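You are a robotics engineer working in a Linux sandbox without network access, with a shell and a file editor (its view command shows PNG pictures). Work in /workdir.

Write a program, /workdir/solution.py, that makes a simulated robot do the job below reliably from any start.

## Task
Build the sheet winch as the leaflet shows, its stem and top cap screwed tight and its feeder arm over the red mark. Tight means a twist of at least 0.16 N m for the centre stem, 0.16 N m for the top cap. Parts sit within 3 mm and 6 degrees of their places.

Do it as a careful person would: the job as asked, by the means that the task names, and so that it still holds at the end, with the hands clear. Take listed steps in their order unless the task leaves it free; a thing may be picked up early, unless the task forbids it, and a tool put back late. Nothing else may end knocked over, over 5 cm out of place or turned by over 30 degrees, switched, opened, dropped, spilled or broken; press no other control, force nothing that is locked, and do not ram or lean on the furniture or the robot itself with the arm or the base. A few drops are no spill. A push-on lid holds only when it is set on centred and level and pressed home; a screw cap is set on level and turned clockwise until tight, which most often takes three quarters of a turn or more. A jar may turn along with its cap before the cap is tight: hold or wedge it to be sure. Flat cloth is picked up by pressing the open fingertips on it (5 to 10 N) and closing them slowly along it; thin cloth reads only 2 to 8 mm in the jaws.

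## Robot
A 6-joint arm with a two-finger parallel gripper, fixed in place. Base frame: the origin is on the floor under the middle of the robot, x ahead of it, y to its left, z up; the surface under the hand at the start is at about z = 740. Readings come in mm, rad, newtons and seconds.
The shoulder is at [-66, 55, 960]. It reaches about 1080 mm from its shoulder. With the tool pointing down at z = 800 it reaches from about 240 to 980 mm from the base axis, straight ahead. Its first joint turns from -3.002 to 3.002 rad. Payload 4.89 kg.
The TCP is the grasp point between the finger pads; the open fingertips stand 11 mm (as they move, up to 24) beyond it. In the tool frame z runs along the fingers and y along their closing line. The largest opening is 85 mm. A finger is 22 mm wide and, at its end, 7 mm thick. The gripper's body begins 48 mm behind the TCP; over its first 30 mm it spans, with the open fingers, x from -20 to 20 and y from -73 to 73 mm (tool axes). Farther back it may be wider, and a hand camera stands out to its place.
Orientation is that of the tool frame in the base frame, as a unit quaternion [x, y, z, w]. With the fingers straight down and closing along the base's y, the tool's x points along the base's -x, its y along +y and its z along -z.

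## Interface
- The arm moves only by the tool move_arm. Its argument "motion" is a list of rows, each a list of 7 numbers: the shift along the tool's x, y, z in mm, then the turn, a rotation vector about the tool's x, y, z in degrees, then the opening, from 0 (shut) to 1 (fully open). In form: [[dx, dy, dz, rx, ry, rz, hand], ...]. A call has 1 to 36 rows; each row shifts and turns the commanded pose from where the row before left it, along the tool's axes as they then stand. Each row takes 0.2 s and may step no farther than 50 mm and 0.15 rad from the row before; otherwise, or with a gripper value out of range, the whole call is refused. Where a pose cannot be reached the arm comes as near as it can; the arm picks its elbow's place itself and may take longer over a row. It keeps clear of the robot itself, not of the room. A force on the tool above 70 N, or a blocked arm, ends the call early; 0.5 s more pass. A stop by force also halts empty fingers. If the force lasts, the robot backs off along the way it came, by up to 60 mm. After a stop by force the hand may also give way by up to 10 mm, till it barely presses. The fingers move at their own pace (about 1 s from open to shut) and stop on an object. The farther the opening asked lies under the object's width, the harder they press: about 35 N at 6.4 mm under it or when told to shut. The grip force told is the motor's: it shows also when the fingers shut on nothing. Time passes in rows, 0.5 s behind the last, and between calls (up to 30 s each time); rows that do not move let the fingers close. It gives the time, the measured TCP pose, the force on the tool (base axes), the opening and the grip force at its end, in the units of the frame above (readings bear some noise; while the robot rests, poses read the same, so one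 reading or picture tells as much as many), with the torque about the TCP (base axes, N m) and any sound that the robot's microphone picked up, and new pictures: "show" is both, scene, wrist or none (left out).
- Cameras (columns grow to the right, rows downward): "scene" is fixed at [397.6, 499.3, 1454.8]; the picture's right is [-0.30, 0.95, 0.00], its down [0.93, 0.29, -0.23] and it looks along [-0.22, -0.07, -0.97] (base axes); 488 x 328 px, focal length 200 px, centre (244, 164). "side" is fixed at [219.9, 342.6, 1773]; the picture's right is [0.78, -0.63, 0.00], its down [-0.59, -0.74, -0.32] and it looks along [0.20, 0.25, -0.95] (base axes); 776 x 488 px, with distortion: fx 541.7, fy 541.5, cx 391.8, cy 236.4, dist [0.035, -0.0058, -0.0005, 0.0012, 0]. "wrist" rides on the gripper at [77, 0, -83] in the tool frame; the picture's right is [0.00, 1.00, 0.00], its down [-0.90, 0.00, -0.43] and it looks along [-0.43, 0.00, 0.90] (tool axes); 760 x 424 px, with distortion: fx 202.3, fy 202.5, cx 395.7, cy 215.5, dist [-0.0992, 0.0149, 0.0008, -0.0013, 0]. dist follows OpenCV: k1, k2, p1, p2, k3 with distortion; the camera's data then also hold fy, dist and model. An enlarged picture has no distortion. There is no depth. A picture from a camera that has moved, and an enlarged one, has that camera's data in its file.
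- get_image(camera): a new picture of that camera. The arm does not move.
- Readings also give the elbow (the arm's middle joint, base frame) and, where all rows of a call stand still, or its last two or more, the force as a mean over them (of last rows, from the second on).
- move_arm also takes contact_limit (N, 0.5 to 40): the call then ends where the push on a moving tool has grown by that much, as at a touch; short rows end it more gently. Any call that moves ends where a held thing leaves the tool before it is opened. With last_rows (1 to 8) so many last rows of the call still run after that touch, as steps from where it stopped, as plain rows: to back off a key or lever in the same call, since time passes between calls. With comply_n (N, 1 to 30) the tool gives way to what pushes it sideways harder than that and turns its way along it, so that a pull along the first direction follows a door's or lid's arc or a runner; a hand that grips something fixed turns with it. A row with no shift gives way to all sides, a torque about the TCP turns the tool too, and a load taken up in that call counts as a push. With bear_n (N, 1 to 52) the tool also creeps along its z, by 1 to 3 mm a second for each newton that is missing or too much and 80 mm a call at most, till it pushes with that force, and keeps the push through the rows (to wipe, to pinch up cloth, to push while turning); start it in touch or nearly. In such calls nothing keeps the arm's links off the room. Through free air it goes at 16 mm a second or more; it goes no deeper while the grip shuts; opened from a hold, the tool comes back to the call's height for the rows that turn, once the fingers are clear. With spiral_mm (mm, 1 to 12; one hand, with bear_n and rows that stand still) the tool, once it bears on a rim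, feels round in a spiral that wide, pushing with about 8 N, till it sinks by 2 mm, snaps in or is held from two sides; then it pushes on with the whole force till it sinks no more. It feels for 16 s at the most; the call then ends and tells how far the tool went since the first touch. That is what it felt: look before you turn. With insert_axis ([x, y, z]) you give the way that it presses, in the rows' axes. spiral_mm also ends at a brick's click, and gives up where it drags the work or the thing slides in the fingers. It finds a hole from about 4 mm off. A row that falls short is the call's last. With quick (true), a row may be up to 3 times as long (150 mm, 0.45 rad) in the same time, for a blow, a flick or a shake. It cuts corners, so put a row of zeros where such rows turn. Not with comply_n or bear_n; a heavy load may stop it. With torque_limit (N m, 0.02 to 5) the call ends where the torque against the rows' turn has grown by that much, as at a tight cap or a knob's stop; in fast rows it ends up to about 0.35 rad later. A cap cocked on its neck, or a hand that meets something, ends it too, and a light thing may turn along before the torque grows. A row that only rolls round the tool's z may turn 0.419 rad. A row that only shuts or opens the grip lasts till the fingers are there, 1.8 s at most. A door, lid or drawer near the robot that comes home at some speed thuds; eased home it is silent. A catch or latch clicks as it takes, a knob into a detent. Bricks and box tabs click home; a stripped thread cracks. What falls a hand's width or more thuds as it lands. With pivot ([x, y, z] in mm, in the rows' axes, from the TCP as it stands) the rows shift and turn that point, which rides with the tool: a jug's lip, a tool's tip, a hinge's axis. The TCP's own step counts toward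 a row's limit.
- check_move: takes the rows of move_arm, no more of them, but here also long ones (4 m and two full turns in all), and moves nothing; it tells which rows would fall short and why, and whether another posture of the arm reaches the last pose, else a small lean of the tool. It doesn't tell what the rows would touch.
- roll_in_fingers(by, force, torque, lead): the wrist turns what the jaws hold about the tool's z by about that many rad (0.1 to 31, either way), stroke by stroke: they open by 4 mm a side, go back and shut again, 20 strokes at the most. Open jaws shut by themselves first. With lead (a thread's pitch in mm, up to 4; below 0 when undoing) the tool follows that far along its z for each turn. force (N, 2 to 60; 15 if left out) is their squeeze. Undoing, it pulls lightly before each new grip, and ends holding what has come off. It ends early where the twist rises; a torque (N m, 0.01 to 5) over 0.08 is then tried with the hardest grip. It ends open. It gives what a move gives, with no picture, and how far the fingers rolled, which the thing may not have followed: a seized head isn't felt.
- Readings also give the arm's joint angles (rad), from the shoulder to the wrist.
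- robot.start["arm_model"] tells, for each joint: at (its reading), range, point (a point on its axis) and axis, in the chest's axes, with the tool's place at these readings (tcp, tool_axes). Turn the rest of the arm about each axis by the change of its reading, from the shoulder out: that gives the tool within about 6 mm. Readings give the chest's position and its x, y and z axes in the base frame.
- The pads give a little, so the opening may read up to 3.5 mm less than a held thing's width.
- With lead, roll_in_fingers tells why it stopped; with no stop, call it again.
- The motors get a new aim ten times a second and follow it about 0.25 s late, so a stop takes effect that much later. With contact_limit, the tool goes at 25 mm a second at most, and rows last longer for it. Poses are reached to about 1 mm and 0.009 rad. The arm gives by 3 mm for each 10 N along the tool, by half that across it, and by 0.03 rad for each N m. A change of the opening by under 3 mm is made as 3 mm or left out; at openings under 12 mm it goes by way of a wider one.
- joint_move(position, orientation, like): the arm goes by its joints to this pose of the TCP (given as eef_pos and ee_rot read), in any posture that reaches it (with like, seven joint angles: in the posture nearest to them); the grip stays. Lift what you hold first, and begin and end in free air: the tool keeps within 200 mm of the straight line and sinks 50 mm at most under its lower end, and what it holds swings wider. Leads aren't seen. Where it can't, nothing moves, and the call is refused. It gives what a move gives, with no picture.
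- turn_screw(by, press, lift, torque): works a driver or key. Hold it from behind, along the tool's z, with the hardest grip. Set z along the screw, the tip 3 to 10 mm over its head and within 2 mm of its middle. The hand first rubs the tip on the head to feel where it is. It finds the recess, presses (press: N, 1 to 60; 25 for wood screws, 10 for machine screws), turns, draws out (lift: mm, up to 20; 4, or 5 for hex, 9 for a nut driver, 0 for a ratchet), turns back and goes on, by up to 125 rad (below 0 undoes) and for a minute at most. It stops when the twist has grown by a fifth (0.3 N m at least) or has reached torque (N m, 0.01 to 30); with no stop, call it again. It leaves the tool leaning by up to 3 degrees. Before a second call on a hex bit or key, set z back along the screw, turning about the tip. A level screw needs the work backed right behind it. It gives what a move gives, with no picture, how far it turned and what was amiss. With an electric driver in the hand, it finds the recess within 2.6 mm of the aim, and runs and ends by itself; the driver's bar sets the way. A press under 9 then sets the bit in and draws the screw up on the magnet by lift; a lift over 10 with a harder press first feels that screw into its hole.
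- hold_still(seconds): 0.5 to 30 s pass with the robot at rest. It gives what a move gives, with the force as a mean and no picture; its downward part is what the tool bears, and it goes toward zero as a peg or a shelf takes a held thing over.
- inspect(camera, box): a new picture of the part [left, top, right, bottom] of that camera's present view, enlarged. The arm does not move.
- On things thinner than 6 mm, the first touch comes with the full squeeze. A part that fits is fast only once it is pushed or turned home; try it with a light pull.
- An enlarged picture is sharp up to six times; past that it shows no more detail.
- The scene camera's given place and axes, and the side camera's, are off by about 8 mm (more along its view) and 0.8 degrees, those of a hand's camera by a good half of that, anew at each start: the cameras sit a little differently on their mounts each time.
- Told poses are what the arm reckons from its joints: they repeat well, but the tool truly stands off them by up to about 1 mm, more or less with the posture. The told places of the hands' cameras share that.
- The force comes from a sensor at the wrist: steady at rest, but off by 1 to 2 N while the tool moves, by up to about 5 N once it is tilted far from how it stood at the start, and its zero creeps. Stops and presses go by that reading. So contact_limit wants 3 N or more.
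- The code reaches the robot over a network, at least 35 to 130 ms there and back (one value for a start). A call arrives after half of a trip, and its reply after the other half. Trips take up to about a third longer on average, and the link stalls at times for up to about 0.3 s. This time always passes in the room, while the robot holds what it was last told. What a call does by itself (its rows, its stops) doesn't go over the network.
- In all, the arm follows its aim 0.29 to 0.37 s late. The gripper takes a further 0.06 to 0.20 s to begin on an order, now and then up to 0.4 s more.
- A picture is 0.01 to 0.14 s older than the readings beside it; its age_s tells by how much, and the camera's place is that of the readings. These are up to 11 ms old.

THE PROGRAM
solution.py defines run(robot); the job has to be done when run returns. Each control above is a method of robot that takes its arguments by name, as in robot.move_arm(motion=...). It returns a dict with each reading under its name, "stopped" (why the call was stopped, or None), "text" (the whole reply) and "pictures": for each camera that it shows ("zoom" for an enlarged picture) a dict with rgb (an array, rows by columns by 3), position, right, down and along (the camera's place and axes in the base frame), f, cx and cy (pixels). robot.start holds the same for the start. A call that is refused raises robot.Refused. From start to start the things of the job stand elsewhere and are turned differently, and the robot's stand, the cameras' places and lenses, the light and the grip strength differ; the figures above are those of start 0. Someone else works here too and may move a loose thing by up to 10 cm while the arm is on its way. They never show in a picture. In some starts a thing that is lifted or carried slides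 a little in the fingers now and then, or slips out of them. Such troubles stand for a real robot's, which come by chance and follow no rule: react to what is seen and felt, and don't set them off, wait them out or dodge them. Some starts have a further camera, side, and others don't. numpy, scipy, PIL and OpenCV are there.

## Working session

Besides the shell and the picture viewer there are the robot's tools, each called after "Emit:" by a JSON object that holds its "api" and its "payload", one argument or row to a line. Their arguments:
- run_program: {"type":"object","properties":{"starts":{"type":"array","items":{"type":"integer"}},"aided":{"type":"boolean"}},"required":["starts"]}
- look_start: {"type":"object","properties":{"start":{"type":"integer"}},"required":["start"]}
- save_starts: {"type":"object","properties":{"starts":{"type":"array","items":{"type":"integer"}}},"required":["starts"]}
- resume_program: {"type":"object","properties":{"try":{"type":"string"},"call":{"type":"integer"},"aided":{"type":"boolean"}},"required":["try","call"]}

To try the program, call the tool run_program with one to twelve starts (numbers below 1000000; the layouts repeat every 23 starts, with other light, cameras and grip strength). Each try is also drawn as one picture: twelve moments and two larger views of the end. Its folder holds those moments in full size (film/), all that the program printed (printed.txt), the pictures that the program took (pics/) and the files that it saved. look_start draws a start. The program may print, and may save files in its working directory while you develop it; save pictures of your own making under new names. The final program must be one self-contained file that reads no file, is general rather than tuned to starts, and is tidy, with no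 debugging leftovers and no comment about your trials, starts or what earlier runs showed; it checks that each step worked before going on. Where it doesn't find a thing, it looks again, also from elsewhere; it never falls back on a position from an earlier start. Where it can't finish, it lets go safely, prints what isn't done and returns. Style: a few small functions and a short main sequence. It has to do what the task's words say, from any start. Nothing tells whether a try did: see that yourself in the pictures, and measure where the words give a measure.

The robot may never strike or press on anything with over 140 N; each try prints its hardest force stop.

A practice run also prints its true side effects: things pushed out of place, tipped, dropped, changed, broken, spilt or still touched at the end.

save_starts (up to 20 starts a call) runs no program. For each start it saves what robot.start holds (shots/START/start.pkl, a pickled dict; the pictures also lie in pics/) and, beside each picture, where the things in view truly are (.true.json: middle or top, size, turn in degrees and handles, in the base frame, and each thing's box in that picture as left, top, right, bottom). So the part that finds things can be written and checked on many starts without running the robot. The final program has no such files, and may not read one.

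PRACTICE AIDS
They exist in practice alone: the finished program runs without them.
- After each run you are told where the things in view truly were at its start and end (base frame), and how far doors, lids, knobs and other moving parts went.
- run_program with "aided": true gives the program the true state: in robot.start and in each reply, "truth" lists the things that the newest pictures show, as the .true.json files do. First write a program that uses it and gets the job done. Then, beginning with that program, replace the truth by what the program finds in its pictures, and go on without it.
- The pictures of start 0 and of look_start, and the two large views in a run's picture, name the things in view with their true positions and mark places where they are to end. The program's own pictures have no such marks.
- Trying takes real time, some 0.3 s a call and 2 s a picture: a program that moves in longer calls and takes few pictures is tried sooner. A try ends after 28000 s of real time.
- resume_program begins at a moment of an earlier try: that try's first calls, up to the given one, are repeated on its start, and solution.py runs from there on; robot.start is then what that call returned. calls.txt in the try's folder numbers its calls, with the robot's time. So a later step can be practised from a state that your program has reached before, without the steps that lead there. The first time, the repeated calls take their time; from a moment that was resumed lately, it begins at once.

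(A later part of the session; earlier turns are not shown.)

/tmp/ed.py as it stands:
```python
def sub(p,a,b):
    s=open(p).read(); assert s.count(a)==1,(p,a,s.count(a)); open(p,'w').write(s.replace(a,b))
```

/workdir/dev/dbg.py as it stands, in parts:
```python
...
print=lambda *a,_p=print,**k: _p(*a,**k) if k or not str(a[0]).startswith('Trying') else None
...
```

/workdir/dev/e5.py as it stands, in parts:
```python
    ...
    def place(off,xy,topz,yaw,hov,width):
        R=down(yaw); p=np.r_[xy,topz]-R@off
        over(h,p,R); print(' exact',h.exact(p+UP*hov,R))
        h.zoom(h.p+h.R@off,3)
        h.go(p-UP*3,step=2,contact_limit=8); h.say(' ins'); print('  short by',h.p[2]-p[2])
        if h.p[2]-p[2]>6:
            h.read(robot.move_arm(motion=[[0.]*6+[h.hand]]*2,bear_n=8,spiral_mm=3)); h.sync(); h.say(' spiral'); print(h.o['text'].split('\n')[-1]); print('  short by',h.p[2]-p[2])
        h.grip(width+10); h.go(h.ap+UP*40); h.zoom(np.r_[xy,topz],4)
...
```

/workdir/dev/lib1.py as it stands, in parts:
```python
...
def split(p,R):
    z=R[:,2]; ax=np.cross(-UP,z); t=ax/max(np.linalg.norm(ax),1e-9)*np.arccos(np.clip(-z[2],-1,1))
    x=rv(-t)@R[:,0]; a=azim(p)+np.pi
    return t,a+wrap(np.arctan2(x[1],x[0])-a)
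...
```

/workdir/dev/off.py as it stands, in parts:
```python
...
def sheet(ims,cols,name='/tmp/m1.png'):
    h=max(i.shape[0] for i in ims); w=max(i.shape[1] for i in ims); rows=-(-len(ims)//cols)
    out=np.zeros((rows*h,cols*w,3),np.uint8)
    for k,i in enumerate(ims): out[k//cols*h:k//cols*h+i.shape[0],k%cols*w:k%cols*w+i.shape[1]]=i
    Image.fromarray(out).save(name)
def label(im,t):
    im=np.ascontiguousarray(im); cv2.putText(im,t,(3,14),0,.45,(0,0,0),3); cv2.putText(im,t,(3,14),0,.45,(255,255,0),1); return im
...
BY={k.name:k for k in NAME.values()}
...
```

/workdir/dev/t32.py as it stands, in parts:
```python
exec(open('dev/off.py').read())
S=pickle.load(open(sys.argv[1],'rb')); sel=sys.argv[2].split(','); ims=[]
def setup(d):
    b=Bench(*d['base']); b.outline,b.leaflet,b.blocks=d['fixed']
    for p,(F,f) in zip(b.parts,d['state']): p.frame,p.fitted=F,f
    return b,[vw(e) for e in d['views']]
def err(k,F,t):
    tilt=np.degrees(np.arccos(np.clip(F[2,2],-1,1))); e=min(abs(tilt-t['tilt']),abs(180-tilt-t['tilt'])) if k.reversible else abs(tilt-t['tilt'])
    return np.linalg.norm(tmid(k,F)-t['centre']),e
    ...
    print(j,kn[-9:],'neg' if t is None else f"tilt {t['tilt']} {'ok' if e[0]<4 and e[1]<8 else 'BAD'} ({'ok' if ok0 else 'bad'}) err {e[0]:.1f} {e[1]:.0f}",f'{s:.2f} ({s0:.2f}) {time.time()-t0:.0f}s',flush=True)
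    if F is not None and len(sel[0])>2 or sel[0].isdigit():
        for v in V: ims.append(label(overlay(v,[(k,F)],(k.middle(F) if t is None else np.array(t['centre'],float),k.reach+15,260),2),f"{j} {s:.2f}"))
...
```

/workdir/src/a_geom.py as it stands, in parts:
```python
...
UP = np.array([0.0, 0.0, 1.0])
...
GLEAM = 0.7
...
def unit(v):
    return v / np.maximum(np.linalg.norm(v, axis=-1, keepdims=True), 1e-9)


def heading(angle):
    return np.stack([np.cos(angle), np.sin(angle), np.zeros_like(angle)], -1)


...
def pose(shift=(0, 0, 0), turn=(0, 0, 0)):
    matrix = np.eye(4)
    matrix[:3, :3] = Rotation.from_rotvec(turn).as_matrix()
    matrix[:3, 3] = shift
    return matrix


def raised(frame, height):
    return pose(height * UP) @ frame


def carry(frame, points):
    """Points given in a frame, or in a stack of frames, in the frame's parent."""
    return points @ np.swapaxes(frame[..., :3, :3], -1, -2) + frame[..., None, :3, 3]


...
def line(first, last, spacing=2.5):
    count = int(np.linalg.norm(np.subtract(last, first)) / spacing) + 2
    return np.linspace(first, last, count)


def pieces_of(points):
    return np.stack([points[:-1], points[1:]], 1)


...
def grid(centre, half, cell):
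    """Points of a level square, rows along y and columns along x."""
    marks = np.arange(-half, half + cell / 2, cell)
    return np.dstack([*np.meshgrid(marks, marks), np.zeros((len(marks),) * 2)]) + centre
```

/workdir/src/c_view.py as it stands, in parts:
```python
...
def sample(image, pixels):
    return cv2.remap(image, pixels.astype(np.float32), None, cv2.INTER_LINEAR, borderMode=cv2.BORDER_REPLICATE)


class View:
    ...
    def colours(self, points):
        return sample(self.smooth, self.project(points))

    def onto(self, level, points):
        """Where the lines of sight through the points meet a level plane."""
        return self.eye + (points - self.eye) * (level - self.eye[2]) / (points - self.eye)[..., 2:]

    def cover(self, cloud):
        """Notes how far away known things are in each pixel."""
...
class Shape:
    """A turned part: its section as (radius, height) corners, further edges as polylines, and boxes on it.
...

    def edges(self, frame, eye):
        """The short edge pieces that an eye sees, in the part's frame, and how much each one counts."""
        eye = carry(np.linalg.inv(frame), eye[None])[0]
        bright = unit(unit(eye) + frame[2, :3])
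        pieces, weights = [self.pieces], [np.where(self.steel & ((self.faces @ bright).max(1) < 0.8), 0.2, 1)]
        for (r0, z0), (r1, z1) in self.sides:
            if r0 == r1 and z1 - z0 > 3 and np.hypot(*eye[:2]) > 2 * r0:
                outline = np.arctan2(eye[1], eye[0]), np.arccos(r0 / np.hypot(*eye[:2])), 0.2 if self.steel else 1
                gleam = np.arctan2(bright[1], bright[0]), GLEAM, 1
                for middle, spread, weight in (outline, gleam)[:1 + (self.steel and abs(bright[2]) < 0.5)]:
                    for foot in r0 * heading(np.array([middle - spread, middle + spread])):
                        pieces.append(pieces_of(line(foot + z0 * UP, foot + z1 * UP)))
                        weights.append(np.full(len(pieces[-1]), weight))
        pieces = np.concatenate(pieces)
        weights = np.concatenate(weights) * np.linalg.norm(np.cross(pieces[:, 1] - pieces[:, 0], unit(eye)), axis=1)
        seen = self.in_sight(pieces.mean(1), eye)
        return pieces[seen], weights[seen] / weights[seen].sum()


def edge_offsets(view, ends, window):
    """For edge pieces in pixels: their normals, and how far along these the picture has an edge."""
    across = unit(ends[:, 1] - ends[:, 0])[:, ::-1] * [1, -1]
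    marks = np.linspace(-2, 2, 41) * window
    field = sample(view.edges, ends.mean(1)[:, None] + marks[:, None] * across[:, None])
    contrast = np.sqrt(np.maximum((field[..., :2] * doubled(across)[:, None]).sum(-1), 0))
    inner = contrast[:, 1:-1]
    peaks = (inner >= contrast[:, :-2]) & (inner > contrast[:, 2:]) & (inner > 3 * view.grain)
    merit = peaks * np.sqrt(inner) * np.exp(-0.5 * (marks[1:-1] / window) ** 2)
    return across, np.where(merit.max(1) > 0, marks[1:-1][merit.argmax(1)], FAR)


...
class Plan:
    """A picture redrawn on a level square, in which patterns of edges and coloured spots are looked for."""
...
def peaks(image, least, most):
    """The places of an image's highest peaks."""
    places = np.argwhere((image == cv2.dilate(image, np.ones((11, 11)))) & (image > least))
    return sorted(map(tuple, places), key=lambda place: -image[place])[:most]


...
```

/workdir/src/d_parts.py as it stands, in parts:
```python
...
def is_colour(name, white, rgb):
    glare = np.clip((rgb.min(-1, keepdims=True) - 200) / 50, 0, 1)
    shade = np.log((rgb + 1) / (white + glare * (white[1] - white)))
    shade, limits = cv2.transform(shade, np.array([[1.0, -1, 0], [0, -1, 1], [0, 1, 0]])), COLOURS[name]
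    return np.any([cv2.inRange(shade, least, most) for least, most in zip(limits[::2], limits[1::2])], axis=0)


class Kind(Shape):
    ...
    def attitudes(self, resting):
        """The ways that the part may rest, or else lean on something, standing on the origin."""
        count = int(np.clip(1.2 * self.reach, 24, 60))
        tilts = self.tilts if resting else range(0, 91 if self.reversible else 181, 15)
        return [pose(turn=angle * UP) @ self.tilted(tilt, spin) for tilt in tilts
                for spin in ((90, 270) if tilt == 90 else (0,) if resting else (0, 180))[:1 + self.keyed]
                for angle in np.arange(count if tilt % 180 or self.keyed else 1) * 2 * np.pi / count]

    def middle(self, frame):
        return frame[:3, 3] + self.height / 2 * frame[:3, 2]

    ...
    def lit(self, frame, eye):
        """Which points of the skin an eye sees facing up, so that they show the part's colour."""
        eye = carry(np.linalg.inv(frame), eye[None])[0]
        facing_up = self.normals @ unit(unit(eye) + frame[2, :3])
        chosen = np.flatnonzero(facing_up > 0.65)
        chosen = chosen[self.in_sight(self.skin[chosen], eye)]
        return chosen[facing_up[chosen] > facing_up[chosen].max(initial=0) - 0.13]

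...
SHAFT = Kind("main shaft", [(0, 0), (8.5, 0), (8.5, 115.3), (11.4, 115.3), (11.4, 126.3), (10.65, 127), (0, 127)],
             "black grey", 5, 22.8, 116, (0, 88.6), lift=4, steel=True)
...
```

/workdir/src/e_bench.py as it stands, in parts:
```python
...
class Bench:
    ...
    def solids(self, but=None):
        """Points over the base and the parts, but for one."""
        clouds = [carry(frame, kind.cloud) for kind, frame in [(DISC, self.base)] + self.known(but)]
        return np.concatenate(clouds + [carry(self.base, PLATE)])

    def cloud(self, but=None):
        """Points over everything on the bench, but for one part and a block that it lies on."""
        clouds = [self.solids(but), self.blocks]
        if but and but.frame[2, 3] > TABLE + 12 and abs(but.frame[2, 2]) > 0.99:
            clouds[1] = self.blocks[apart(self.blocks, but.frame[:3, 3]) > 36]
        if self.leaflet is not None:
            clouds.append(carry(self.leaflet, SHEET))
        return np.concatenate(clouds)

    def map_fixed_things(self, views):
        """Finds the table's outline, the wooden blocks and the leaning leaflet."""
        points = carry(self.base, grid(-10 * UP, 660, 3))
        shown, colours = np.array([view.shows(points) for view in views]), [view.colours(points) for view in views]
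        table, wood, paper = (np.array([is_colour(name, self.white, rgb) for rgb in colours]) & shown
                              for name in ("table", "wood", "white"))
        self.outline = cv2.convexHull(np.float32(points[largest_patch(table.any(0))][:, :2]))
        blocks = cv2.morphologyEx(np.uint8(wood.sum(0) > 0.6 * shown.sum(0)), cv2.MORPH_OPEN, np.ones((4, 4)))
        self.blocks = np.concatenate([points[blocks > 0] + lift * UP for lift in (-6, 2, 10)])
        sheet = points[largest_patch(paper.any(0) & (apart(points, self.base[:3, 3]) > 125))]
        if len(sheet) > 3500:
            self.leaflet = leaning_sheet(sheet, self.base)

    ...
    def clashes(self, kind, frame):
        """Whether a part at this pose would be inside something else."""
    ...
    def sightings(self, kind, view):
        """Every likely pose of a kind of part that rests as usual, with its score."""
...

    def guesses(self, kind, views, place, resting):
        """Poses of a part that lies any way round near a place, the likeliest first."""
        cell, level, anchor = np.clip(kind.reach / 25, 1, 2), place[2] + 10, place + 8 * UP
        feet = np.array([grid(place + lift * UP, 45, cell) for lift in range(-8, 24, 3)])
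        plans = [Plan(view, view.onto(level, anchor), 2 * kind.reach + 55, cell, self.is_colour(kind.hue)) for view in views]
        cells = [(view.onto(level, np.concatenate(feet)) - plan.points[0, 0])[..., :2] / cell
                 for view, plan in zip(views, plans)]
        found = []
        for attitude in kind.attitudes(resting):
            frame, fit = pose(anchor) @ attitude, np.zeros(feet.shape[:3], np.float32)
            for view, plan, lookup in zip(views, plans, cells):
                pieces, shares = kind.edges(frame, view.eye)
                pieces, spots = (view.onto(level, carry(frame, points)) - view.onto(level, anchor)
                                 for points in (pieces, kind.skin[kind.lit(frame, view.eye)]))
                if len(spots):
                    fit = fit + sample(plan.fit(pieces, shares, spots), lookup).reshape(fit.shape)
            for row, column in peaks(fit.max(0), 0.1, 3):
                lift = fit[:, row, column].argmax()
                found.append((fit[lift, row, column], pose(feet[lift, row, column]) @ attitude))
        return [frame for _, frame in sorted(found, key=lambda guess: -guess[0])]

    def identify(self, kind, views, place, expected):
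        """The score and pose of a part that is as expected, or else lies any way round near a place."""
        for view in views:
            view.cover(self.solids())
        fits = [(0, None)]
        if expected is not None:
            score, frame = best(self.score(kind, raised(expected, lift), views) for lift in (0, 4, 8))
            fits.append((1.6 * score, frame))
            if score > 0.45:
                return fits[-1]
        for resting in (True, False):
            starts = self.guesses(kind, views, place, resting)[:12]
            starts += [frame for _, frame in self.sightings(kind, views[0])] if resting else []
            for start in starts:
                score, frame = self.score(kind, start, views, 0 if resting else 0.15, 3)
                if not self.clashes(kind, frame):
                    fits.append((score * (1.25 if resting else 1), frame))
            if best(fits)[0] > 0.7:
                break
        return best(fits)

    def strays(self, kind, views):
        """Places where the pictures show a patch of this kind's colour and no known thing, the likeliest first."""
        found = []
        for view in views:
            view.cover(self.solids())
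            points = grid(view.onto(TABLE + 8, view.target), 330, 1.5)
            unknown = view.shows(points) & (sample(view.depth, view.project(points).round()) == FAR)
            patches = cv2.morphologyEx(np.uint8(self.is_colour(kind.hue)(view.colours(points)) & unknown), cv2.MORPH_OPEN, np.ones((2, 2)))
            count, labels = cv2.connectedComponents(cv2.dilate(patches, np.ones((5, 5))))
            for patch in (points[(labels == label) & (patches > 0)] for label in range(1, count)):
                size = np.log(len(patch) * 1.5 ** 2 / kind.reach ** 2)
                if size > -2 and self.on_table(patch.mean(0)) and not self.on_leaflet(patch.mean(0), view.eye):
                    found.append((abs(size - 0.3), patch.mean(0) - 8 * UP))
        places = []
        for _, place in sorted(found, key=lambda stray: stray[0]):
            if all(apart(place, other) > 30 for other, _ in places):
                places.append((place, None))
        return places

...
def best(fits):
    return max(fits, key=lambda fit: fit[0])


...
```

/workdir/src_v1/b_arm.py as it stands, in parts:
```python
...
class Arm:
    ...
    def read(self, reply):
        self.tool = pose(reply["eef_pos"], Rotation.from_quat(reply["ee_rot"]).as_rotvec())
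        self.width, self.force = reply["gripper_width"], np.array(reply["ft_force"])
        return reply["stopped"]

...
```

```bash
cd /workdir && cp -r src src_v2 && python - <<'E'
exec(open('/tmp/ed.py').read())
s=open('src/e_bench.py').read()
old=s[s.index('    def guesses(self'):s.index('    def strays(self')]
new='''    def guesses(self, kind, views, place, resting):
        """Poses of a part that lies any way round near a place, the likeliest first. Of a tall one the top counts."""
        cell, level, anchor = np.clip(kind.reach / 25, 1, 2), place[2] + 0.7 * kind.reach, place + 8 * UP
        feet, found = np.array([grid(place + lift * UP, 45, cell) for lift in range(-8, 24, 3)]), []
        plans = [Plan(view, view.onto(level, anchor), 2 * kind.reach + 55, cell, self.is_colour(kind.hue))
                 for view in views]
        for attitude in kind.attitudes(resting):
            frame, fit = pose(anchor) @ attitude, np.zeros(feet.shape[:3], np.float32)
            height = 2 * kind.middle(attitude)[2]
            low = (height - 25) * (height > 105)
            knot = (low + height) / 2 * UP
            for view, plan in zip(views, plans):
                pieces, shares = kind.edges(frame, view.eye)
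                shares = shares * (carry(attitude, pieces[:, 0])[:, 2] > low - 1)
                pieces, spots = (view.onto(level, carry(frame, points)) - view.onto(level, anchor + knot)
                                 for points in (pieces, kind.skin[kind.lit(frame, view.eye)]))
                cells = (view.onto(level, np.concatenate(feet) + knot) - plan.points[0, 0])[..., :2] / cell
                if len(spots):
                    fit = fit + sample(plan.fit(pieces, shares, spots), cells).reshape(fit.shape)
            for row, column in peaks(fit.max(0), 0.1, 3):
                lift = fit[:, row, column].argmax()
                found.append((fit[lift, row, column], pose(feet[lift, row, column]) @ attitude))
        return [frame for _, frame in sorted(found, key=lambda guess: -guess[0])]

    def appraise(self, kind, start, views, swing):
        """As score, with a bonus for a pose in which the part rests, and nothing for one inside something else."""
        score, frame = self.score(kind, start, views, swing, 3)
        return score * (1.25 if kind.rests(frame) else 1) * (not self.clashes(kind, frame)), frame

    def polish(self, kind, fit, views):
        """Tries the poses that look like a fitted one, for as long as that leads to a better fit."""
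        for _ in range(4 * (fit[0] > 0.1)):
            better = best(self.appraise(kind, fit[1] @ change, views, 0.1) for change in kind.likenesses())
            if better[0] < fit[0] + 0.02:
                break
            fit = better
        return fit

    def identify(self, kind, views, place, expected):
        """The score and pose of a part that is as expected, or else lies any way round near a place."""
        for view in views:
            view.cover(self.solids())
        fits = [(0, None)]
        if expected is not None:
            score, frame = best(self.score(kind, raised(expected, lift), views) for lift in (0, 4, 8))
            fits.append((1.6 * score, frame))
            if score > 0.45:
                return fits[-1]
        for resting in (True, False):
            starts = self.guesses(kind, views, place, resting)[:12]
            starts += [frame for _, frame in self.sightings(kind, views[0])] if resting else []
            tried = [self.appraise(kind, start, views, 0 if resting else 0.15) for start in starts]
            fits += [self.polish(kind, fit, views) for fit in sorted(tried, key=lambda fit: -fit[0])[:2]]
            if best(fits)[0] > 0.7:
                break
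        return best(fits)

'''
open('src/e_bench.py','w').write(s.replace(old,new))
sub('src/d_parts.py','''    def middle(self, frame):''','''    def likenesses(self):
        """Changes of pose that are hard to see: a lean about either end, a turn-over, a slide or a spin."""
        ends = [pose(height * UP) for height in ((0, self.height) if self.height > 25 else (self.height / 2,))]
        changes = [end @ pose(turn=0.1 * heading(angle)) @ np.linalg.inv(end)
                   for end in ends for angle in np.radians(range(0, 360, 60))]
        slides = (0, -6, 6, -12, 12) if self.height > 100 else (0,)
        spins = np.radians(range(0, 360, 20 if self.keyed else 360))
        return changes + [pose(slide * UP, spin * UP) @ turn for slide in slides for spin in spins
                          for turn in (np.eye(4), self.flip)]

    def rests(self, frame):
        """Whether the part is tilted as when it rests on a level surface."""
        upright = abs(frame[2, 2]) if self.reversible else frame[2, 2]
        return abs(np.degrees(np.arccos(np.clip(upright, -1, 1))) - np.abs(self.tilts)).min() < 2.5

    def middle(self, frame):''')
sub('src/e_bench.py','''        blocks = cv2.morphologyEx(np.uint8(wood.sum(0) > 0.6 * shown.sum(0)), cv2.MORPH_OPEN, np.ones((4, 4)))
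''','''        blocks = cv2.dilate(cv2.erode(np.uint8(wood.sum(0) > 0.6 * shown.sum(0)), np.ones((3, 3))), np.ones((5, 5)))
''')
sub('src/e_bench.py','but.frame[:3, 3]) > 36]','but.frame[:3, 3]) > 42]')
E
export OMP_NUM_THREADS=1; python dev/t32.py data/hard.pkl 45,62,67,76,81,85,114,127,132,142,165,167
```

```text
45 eeder arm tilt 50 BAD (bad) err 1.9 9 0.39 (0.16) 76s
62 drum tilt 7 ok (bad) err 0.7 0 0.80 (0.38) 13s
67 upper jaw tilt 0 ok (ok) err 1.2 1 0.49 (0.27) 15s
76 gear pin tilt 90 BAD (bad) err 24.9 0 0.04 (0.00) 6s
81 ain shaft tilt 93 BAD (bad) err 4.1 4 0.55 (0.56) 26s
85 ain shaft tilt 6 BAD (bad) err 9.8 4 0.87 (0.37) 9s
114 gear tilt 52 ok (ok) err 0.7 1 0.33 (0.30) 10s
127 ain shaft tilt 89 ok (ok) err 3.6 3 0.53 (0.46) 36s
132 ain shaft tilt 89 ok (ok) err 2.4 2 0.60 (0.40) 39s
142 ain shaft tilt 87 ok (ok) err 3.9 1 0.53 (0.32) 35s
165 ntre stem tilt 0 ok (bad) err 1.4 0 0.70 (0.11) 40s
167 ntre stem tilt 5 ok (ok) err 1.2 0 0.47 (0.19) 33s
```

View /tmp/m1.png

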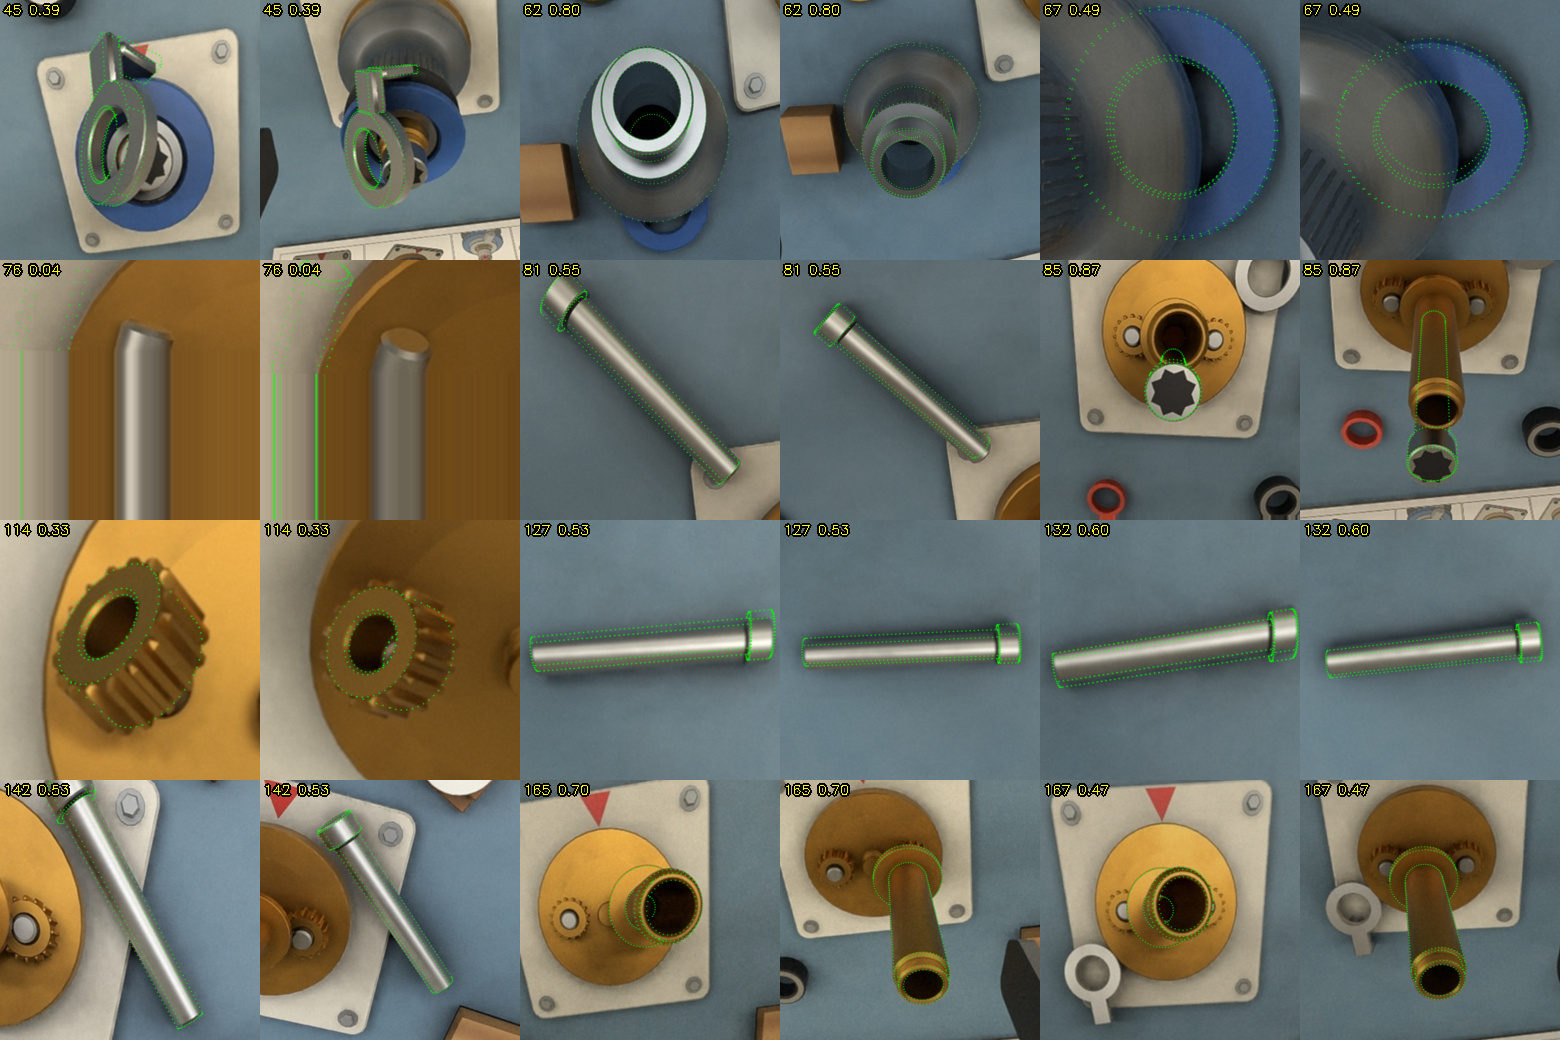

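```bash
cd /workdir && cat dev/t22.py | head -30; cat > dev/t33.py <<'E'
exec(open('dev/t32.py').read().split('for j,d')[0].replace('sys.argv[1]',"'data/hard.pkl'").replace('sys.argv[2]',"''"))
import matplotlib; matplotlib.use('Agg'); import matplotlib.pyplot as plt
fig,ax=plt.subplots(2,4,figsize=(16,7))
for a,j in zip(ax.ravel(),(56,83,84,122,125,132,10,92)):
    d=S[j]; b,V=setup(d); k=BY[d['ident'][0]]; F=d['ident'][4]; F=pose(np.array(d['truth']['centre'])-k.middle(F))@F
    for v in V:
        eye=carry(np.linalg.inv(F),v.eye[None])[0]; br=unit(unit(eye)+F[2,:3]); m=np.arctan2(br[1],br[0]); e=np.arctan2(eye[1],eye[0])
        r=8.5 if k is SHAFT else 6.05; xs=np.linspace(-1.5,1.5,121); side=heading(np.array(e+np.pi/2))
        P=np.array([[x*r*side+z*UP for x in xs] for z in np.linspace(.3,.7,9)*k.height])
        c=v.colours(carry(F,P)).mean(0); l,=a.plot(xs,c[:,1]); a.plot(xs,c[:,0],':',color=l.get_color())
        for s in (-GLEAM,GLEAM): a.axvline(np.sin(m+s-e),color=l.get_color(),lw=.5)
    a.set_title(str(j)); a.axvline(1,c='k',lw=.4); a.axvline(-1,c='k',lw=.4)
plt.tight_layout(); plt.savefig('/tmp/m1.png',dpi=80)
E
python dev/t33.py
```

```text
# show found/not-found edges at pose from truth + yaw scan
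exec(open('dev/off.py').read())
D=pickle.load(open('data/close.pkl','rb'))
def truepose(k,t,V):
    best=None
    for spin in ((0,90,180,270) if k.keyed else (0,)):
      for a in np.radians(range(0,360,8)):
        F=pose(turn=a*UP)@k.tilted(t['tilt'],spin); F=pose(np.array(t['centre'])+[0,0,1]-tmid(k,F))@F
        G,sh=refine(k,F,V,[.7,.7,.7,.01,.01,.08],(3,2,1,.5))
        sh*=0.3+Bench(*d['bench']).colour_share(k,G,V)
        if best is None or sh>best[0]: best=(sh,G)
    return best[1]
def show(v,k,F,c,r,size,scale=3):
    im=cv2.resize(np.clip(v.rgb,0,255).astype(np.uint8),None,fx=scale,fy=scale,interpolation=cv2.INTER_CUBIC)
    P=carry(F,k.edges(F,v.eye)[0]); ends=v.project(P); s=v.focal/np.linalg.norm(v.eye-c)
    n,o=edge_offsets(v,ends,max(.5*s,1.2))
    for e,x in zip(ends.mean(1),o): cv2.circle(im,tuple(np.int32(((e+.5)*scale-.5)*16)),int(16*r*s*scale/size*1.6),(0,255,0) if abs(x)<max(.3*s,1) else (255,0,0),-1,cv2.LINE_AA,4)
    cc=(v.project(np.array([c]))[0]+.5)*scale; R=int(r*s*scale)
    return cv2.resize(cv2.getRectSubPix(im,(2*R,2*R),tuple(map(float,cc))),(size,size),interpolation=cv2.INTER_AREA)
if __name__=='__main__':
  ims=[]
  try: TP=pickle.load(open('data/close_true.pkl','rb'))
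  except: TP={}
  for i in map(int,sys.argv[1].split(',')):
    d=D[i]; t=d['truth']; k=NAME[t['name']]; V=[vw(e) for e in d['views']]
    if i not in TP or len(sys.argv)>4: TP[i]=truepose(k,t,V)
    F=refine(k,TP[i],V,[.7,.7,.7,.01,.01,.03],(2,1,.5))[0]
    for v in V: ims.append(label(show(v,k,F,np.array(t['centre'],float),k.reach*.95+3,int(sys.argv[2])),f"{i} col {Bench(*d['bench']).colour_share(k,F,[v]):.2f}"))
  pickle.dump(TP,open('data/close_true.pkl','wb'))
  sheet(ims,int(sys.argv[3]))Traceback (most recent call last):
  File "/workdir/dev/t33.py", line 2, in <module>
    import matplotlib; matplotlib.use('Agg'); import matplotlib.pyplot as plt
    ^^^^^^^^^^^^^^^^^
ModuleNotFoundError: No module named 'matplotlib'
```

View /tmp/m1.png

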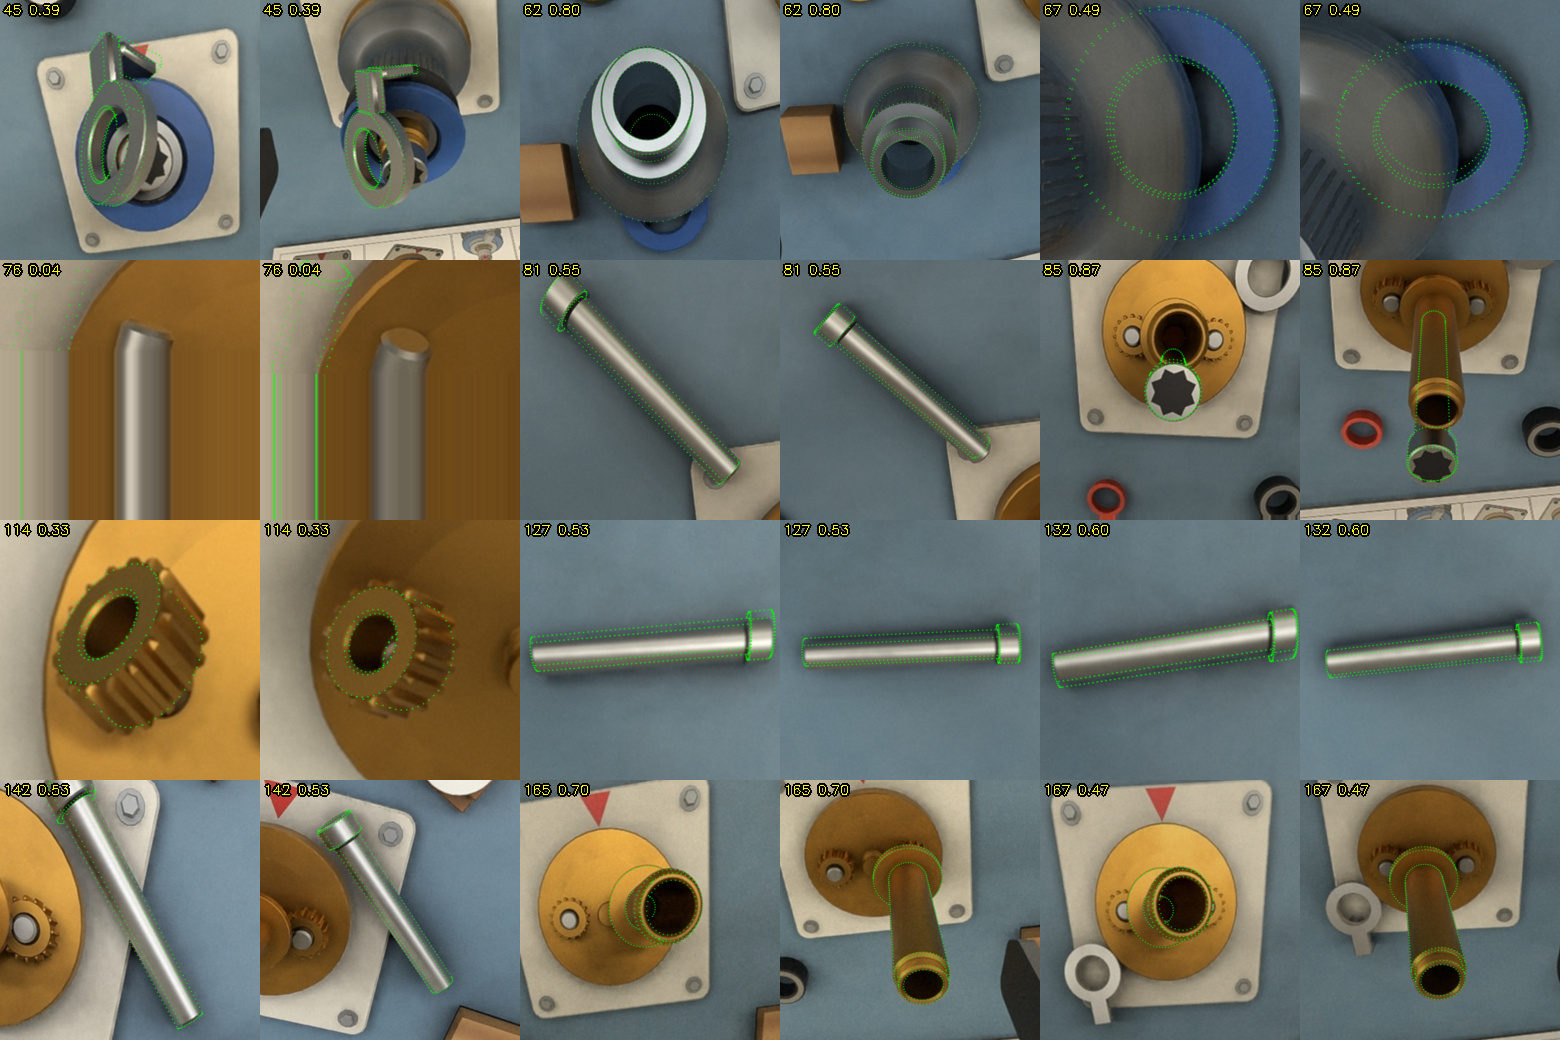

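```bash
cd /workdir && cat > dev/t33.py <<'E'
exec(open('dev/t32.py').read().split('for j,d')[0].replace('sys.argv[1]',"'data/hard.pkl'").replace('sys.argv[2]',"''"))
ims=[]
for j in (56,83,84,122,125,132,10,92):
    d=S[j]; b,V=setup(d); k=BY[d['ident'][0]]; F=d['ident'][4]; F=pose(np.array(d['truth']['centre'])-k.middle(F))@F
    im=np.full((260,300,3),255,np.uint8)
    for v,col in zip(V,((200,0,0),(0,0,220))):
        eye=carry(np.linalg.inv(F),v.eye[None])[0]; br=unit(unit(eye)+F[2,:3]); m=np.arctan2(br[1],br[0]); e=np.arctan2(eye[1],eye[0])
        r=8.5 if k is SHAFT else 6.05; xs=np.linspace(-1.5,1.5,121); side=heading(np.array(e+np.pi/2))
        P=np.array([[x*r*side+z*UP for x in xs] for z in np.linspace(.3,.7,9)*k.height])
        c=v.colours(carry(F,P)).mean(0)
        cv2.polylines(im,[np.int32(np.c_[150+100*xs,259-c[:,1]])],False,col,2); cv2.polylines(im,[np.int32(np.c_[150+100*xs,259-c[:,0]])],False,col,1)
        for s in (-GLEAM,GLEAM): x=int(150+100*np.sin(m+s-e)); cv2.line(im,(x,0),(x,260),col,1)
    for x in (50,250): cv2.line(im,(x,0),(x,260),(0,0,0),1)
    ims.append(label(im,str(j)))
sheet(ims,4)
E
python dev/t33.py
```

```text
(no output)
```

View /tmp/m1.png

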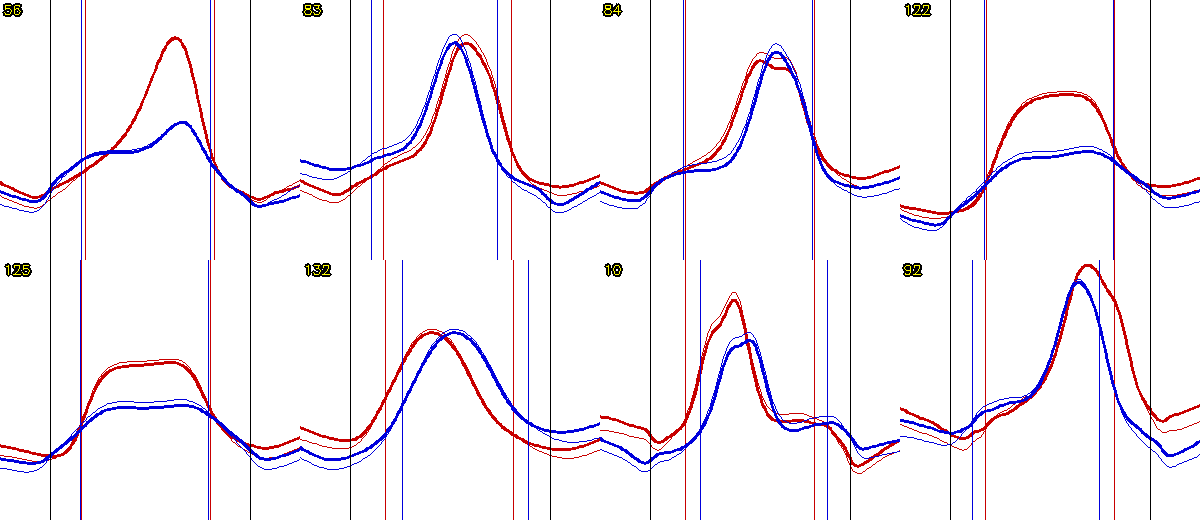

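```bash
cd /workdir && cat > dev/t34.py <<'E'
exec(open('dev/t32.py').read().split('for j,d')[0].replace('sys.argv[1]',"'data/hard.pkl'").replace('sys.argv[2]',"''"))
src=open('src/c_view.py').read()
import textwrap
body=textwrap.dedent(src[src.index('    def edges(self, frame, eye):'):src.index('def edge_offsets')])
J=[int(a) for a in sys.argv[1].split(',')]; C={j:setup(S[j]) for j in J}
for wo,wg in ((.2,1),(.5,.5),(.6,.2),(.6,1e-6),(1,1e-6)):
    exec(body.replace('0.2 if self.steel else 1',f'{wo} if self.steel else 1').replace('GLEAM, 1',f'GLEAM, {wg}')); Shape.edges=edges
    out=[]
    for j in J:
        d=S[j]; b,V=C[j]; k=BY[d['ident'][0]]; F=d['ident'][4]; F=pose(np.array(d['truth']['centre'])-k.middle(F))@F
        for v in V: v.cover(b.solids())
        side=unit(np.cross(F[:3,2],UP))
        s,G=best(b.appraise(k,pose(x*side)@F@pose(turn=[0,0,0]),V,sw) for x in (-3,0,3) for sw in (0,.1))
        out.append(f"{s:.2f}/{err(k,G,d['truth'])[0]:.1f}")
    print(wo,wg,' '.join(out),flush=True)
E
export OMP_NUM_THREADS=1; python dev/t34.py 56,83,84,90,122,125,126,127,132,142 > /tmp/a.txt & python dev/t34.py 1,10,11,23,28,29,73,92,93,111,112,113,136,138 > /tmp/b.txt; wait; cat /tmp/a.txt /tmp/b.txt
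```

```text
0.2 1 0.65/1.3 0.70/0.8 0.58/0.8 0.66/0.7 0.67/0.5 0.66/0.3 0.67/2.8 0.67/1.3 0.43/2.2 0.43/1.6
0.5 0.5 0.63/1.3 0.74/0.7 0.58/0.6 0.60/0.4 0.62/0.3 0.62/0.2 0.51/4.4 0.58/3.1 0.41/1.1 0.33/2.1
0.6 0.2 0.76/1.3 0.85/0.7 0.70/2.7 0.67/0.3 0.64/0.7 0.59/3.2 0.57/2.3 0.62/2.2 0.41/1.0 0.32/2.4
0.6 1e-06 0.82/1.2 0.94/0.7 0.79/2.8 0.74/0.4 0.68/0.7 0.66/3.2 0.68/2.4 0.72/2.9 0.45/1.0 0.66/1.4
1 1e-06 0.83/1.2 0.92/0.5 0.79/2.6 0.71/0.5 0.66/0.8 0.65/3.2 0.66/2.2 0.73/2.9 0.41/0.9 0.63/1.4
0.2 1 0.57/1.1 1.01/1.0 0.93/0.6 0.56/1.3 0.71/3.1 0.64/3.3 0.69/0.9 0.88/0.6 0.74/1.0 0.85/0.5 0.61/0.4 0.73/1.6 0.66/1.8 0.69/1.3
0.5 0.5 0.60/0.8 0.74/0.2 0.86/0.7 0.67/1.3 0.76/1.0 0.72/1.5 0.89/0.8 0.71/0.5 0.72/0.9 0.64/0.5 0.58/2.9 0.61/1.1 0.59/1.4 0.86/1.3
0.6 0.2 0.66/0.7 0.92/0.2 0.82/0.7 0.78/1.3 0.98/1.0 0.77/1.5 1.01/0.7 0.71/2.3 0.57/1.1 0.80/0.3 0.62/2.9 0.78/1.1 0.77/1.3 0.94/1.3
0.6 1e-06 0.70/0.5 1.06/0.2 0.94/1.9 0.82/1.3 1.14/1.0 0.88/1.5 1.10/0.7 0.84/2.3 0.63/1.1 0.99/0.5 0.64/3.0 0.92/0.9 0.91/1.3 1.07/1.3
1 1e-06 0.65/0.5 1.06/0.2 0.92/1.9 0.79/1.3 1.14/1.0 0.83/1.4 1.09/0.7 0.78/2.3 0.64/1.1 0.98/0.5 0.59/3.1 0.87/1.1 0.93/1.3 1.07/1.3
```

```bash
cd /workdir && cp src/c_view.py /tmp/c_view_gleam.py && python - <<'E'
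s=open('src/c_view.py').read()
old=s[s.index("                outline = np.arctan2(eye[1]"):s.index("        pieces = np.concatenate(pieces)\n")]
new='''                toward, spread = np.arctan2(eye[1], eye[0]), np.arccos(r0 / np.hypot(*eye[:2]))
                for foot in r0 * heading(np.array([toward - spread, toward + spread])):
                    pieces.append(pieces_of(line(foot + z0 * UP, foot + z1 * UP)))
                    weights.append(np.full(len(pieces[-1]), 0.6 if self.steel and abs(frame[2, 2]) < 0.7 else 0.2 if self.steel else 1))
'''
open('src/c_view.py','w').write(s.replace(old,new))
E
export OMP_NUM_THREADS=1; (python dev/t32.py data/hard.pkl 56,81,83,84,90,122,125,126,127,129,132,133,142,18,20,143,144 > /tmp/a.txt &  python dev/t32.py data/hard.pkl 1,10,11,23,28,29,30,73,75,92,93,111,112,113,136,138,139,21,22,24,27,78,137 > /tmp/b.txt; wait); cat /tmp/a.txt /tmp/b.txt
```

```text
18 ain shaft neg 0.50 (0.38) 25s
20 ain shaft neg 0.49 (0.27) 33s
56 ain shaft tilt 89 ok (ok) err 1.2 1 0.85 (0.59) 10s
81 ain shaft tilt 93 ok (bad) err 0.9 1 0.69 (0.56) 27s
83 ain shaft tilt 89 ok (ok) err 0.7 1 0.94 (0.59) 9s
84 ain shaft tilt 89 ok (ok) err 2.7 3 0.80 (0.57) 10s
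90 ain shaft tilt 89 ok (ok) err 0.5 1 0.75 (0.63) 7s
122 ain shaft tilt 89 ok (ok) err 3.7 1 0.63 (0.68) 27s
125 ain shaft tilt 89 ok (ok) err 3.1 1 0.67 (0.58) 27s
126 ain shaft tilt 89 BAD (ok) err 4.4 0 0.74 (0.63) 9s
127 ain shaft tilt 89 BAD (ok) err 6.7 6 0.55 (0.46) 28s
129 ain shaft tilt 89 BAD (bad) err 4.6 0 0.63 (0.51) 28s
132 ain shaft tilt 89 ok (ok) err 3.4 0 0.74 (0.40) 7s
133 ain shaft tilt 89 ok (ok) err 1.0 1 0.79 (0.38) 8s
142 ain shaft tilt 87 ok (ok) err 1.4 1 0.66 (0.32) 35s
143 ain shaft neg 0.55 (0.28) 40s
144 ain shaft neg 0.21 (0.33) 22s
1 gear pin tilt 90 ok (ok) err 0.7 1 0.83 (0.69) 5s
10 gear pin tilt 90 ok (ok) err 0.3 0 1.09 (1.04) 3s
11 gear pin tilt 90 ok (ok) err 1.9 0 0.93 (0.93) 3s
21 gear pin neg 0.45 (0.32) 11s
22 gear pin neg 0.46 (0.53) 12s
23 gear pin tilt 90 ok (ok) err 1.3 1 0.89 (0.52) 3s
24 gear pin neg 0.00 (0.38) 7sTraceback (most recent call last):
  File "/workdir/dev/t32.py", line 19, in <module>
    for v in V: ims.append(label(overlay(v,[(k,F)],(k.middle(F) if t is None else np.array(t['centre'],float),k.reach+15,260),2),f"{j} {s:.2f}"))
                                                    ~~~~~~~~^^^
  File "/workdir/src/d_parts.py", line 85, in middle
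    return frame[:3, 3] + self.height / 2 * frame[:3, 2]
           ~~~~~^^^^^^^
TypeError: 'NoneType' object is not subscriptable
```

```bash
cd /workdir && cp /tmp/c_view_gleam.py src/c_view.py && sed -i 's/if F is not None and len(sel\[0\])>2 or sel\[0\].isdigit():/if F is not None and (len(sel[0])>2 or sel[0].isdigit()):/' dev/t32.py; export OMP_NUM_THREADS=1; (python dev/t32.py data/hard.pkl 56,83,84,122,125,126,129,133,18,20,143,144 > /tmp/a.txt &  python dev/t32.py data/hard.pkl 1,23,28,29,30,73,75,93,111,112,113,136,138,139,21,22,24,27,78,137,160,161,66,50,51 > /tmp/b.txt; wait); cat /tmp/a.txt /tmp/b.txt
```

```text
Still running in the background as job /tmp/bash_jobs.1000/971a3be898fc (pid 6039).
```

```bash
cat /tmp/a.txt /tmp/b.txt; ps aux | grep t32 | head; uptime; free -m
```

```text
18 ain shaft neg 0.38 (0.38) 36s
20 ain shaft neg 0.29 (0.27) 33s
56 ain shaft tilt 89 ok (ok) err 1.4 0 0.63 (0.59) 32s
83 ain shaft tilt 89 ok (ok) err 0.9 1 0.60 (0.59) 33s
84 ain shaft tilt 89 ok (ok) err 0.7 0 0.57 (0.57) 22s
122 ain shaft tilt 89 ok (ok) err 0.4 0 0.69 (0.68) 32s
125 ain shaft tilt 89 ok (ok) err 1.5 2 0.67 (0.58) 34s
126 ain shaft tilt 89 ok (ok) err 1.7 0 0.71 (0.63) 7s
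129 ain shaft tilt 89 ok (bad) err 1.9 0 0.71 (0.51) 7s
133 ain shaft tilt 89 ok (ok) err 1.0 1 0.77 (0.38) 12s
143 ain shaft neg 0.38 (0.28) 42s
144 ain shaft neg 0.33 (0.33) 41s
1 gear pin tilt 90 ok (ok) err 2.3 1 0.74 (0.69) 11s
21 gear pin neg 0.26 (0.32) 8s
22 gear pin neg 0.27 (0.53) 10s
23 gear pin tilt 90 ok (ok) err 1.3 0 0.57 (0.52) 9s
24 gear pin neg 0.06 (0.38) 6s
27 gear pin neg 0.06 (0.24) 6s
28 gear pin tilt 90 ok (ok) err 3.0 1 0.75 (0.76) 3s
29 gear pin tilt 90 ok (ok) err 2.6 1 0.69 (0.61) 12s
30 gear pin tilt 90 ok (ok) err 1.1 2 0.71 (0.62) 3s
50 eeder arm neg 0.32 (0.19) 98s
51 eeder arm neg 0.29 (0.24) 72s
agent     6255  0.0  0.0   4320  2692 ?        S    00:41   0:00 grep t32
 00:41:14 up  8:14,  0 users,  load average: 1.12, 1.16, 1.21
               total        used        free      shared  buff/cache   available
Mem:            3984        1068        2754          13         407        2916
Swap:              0           0           0
```

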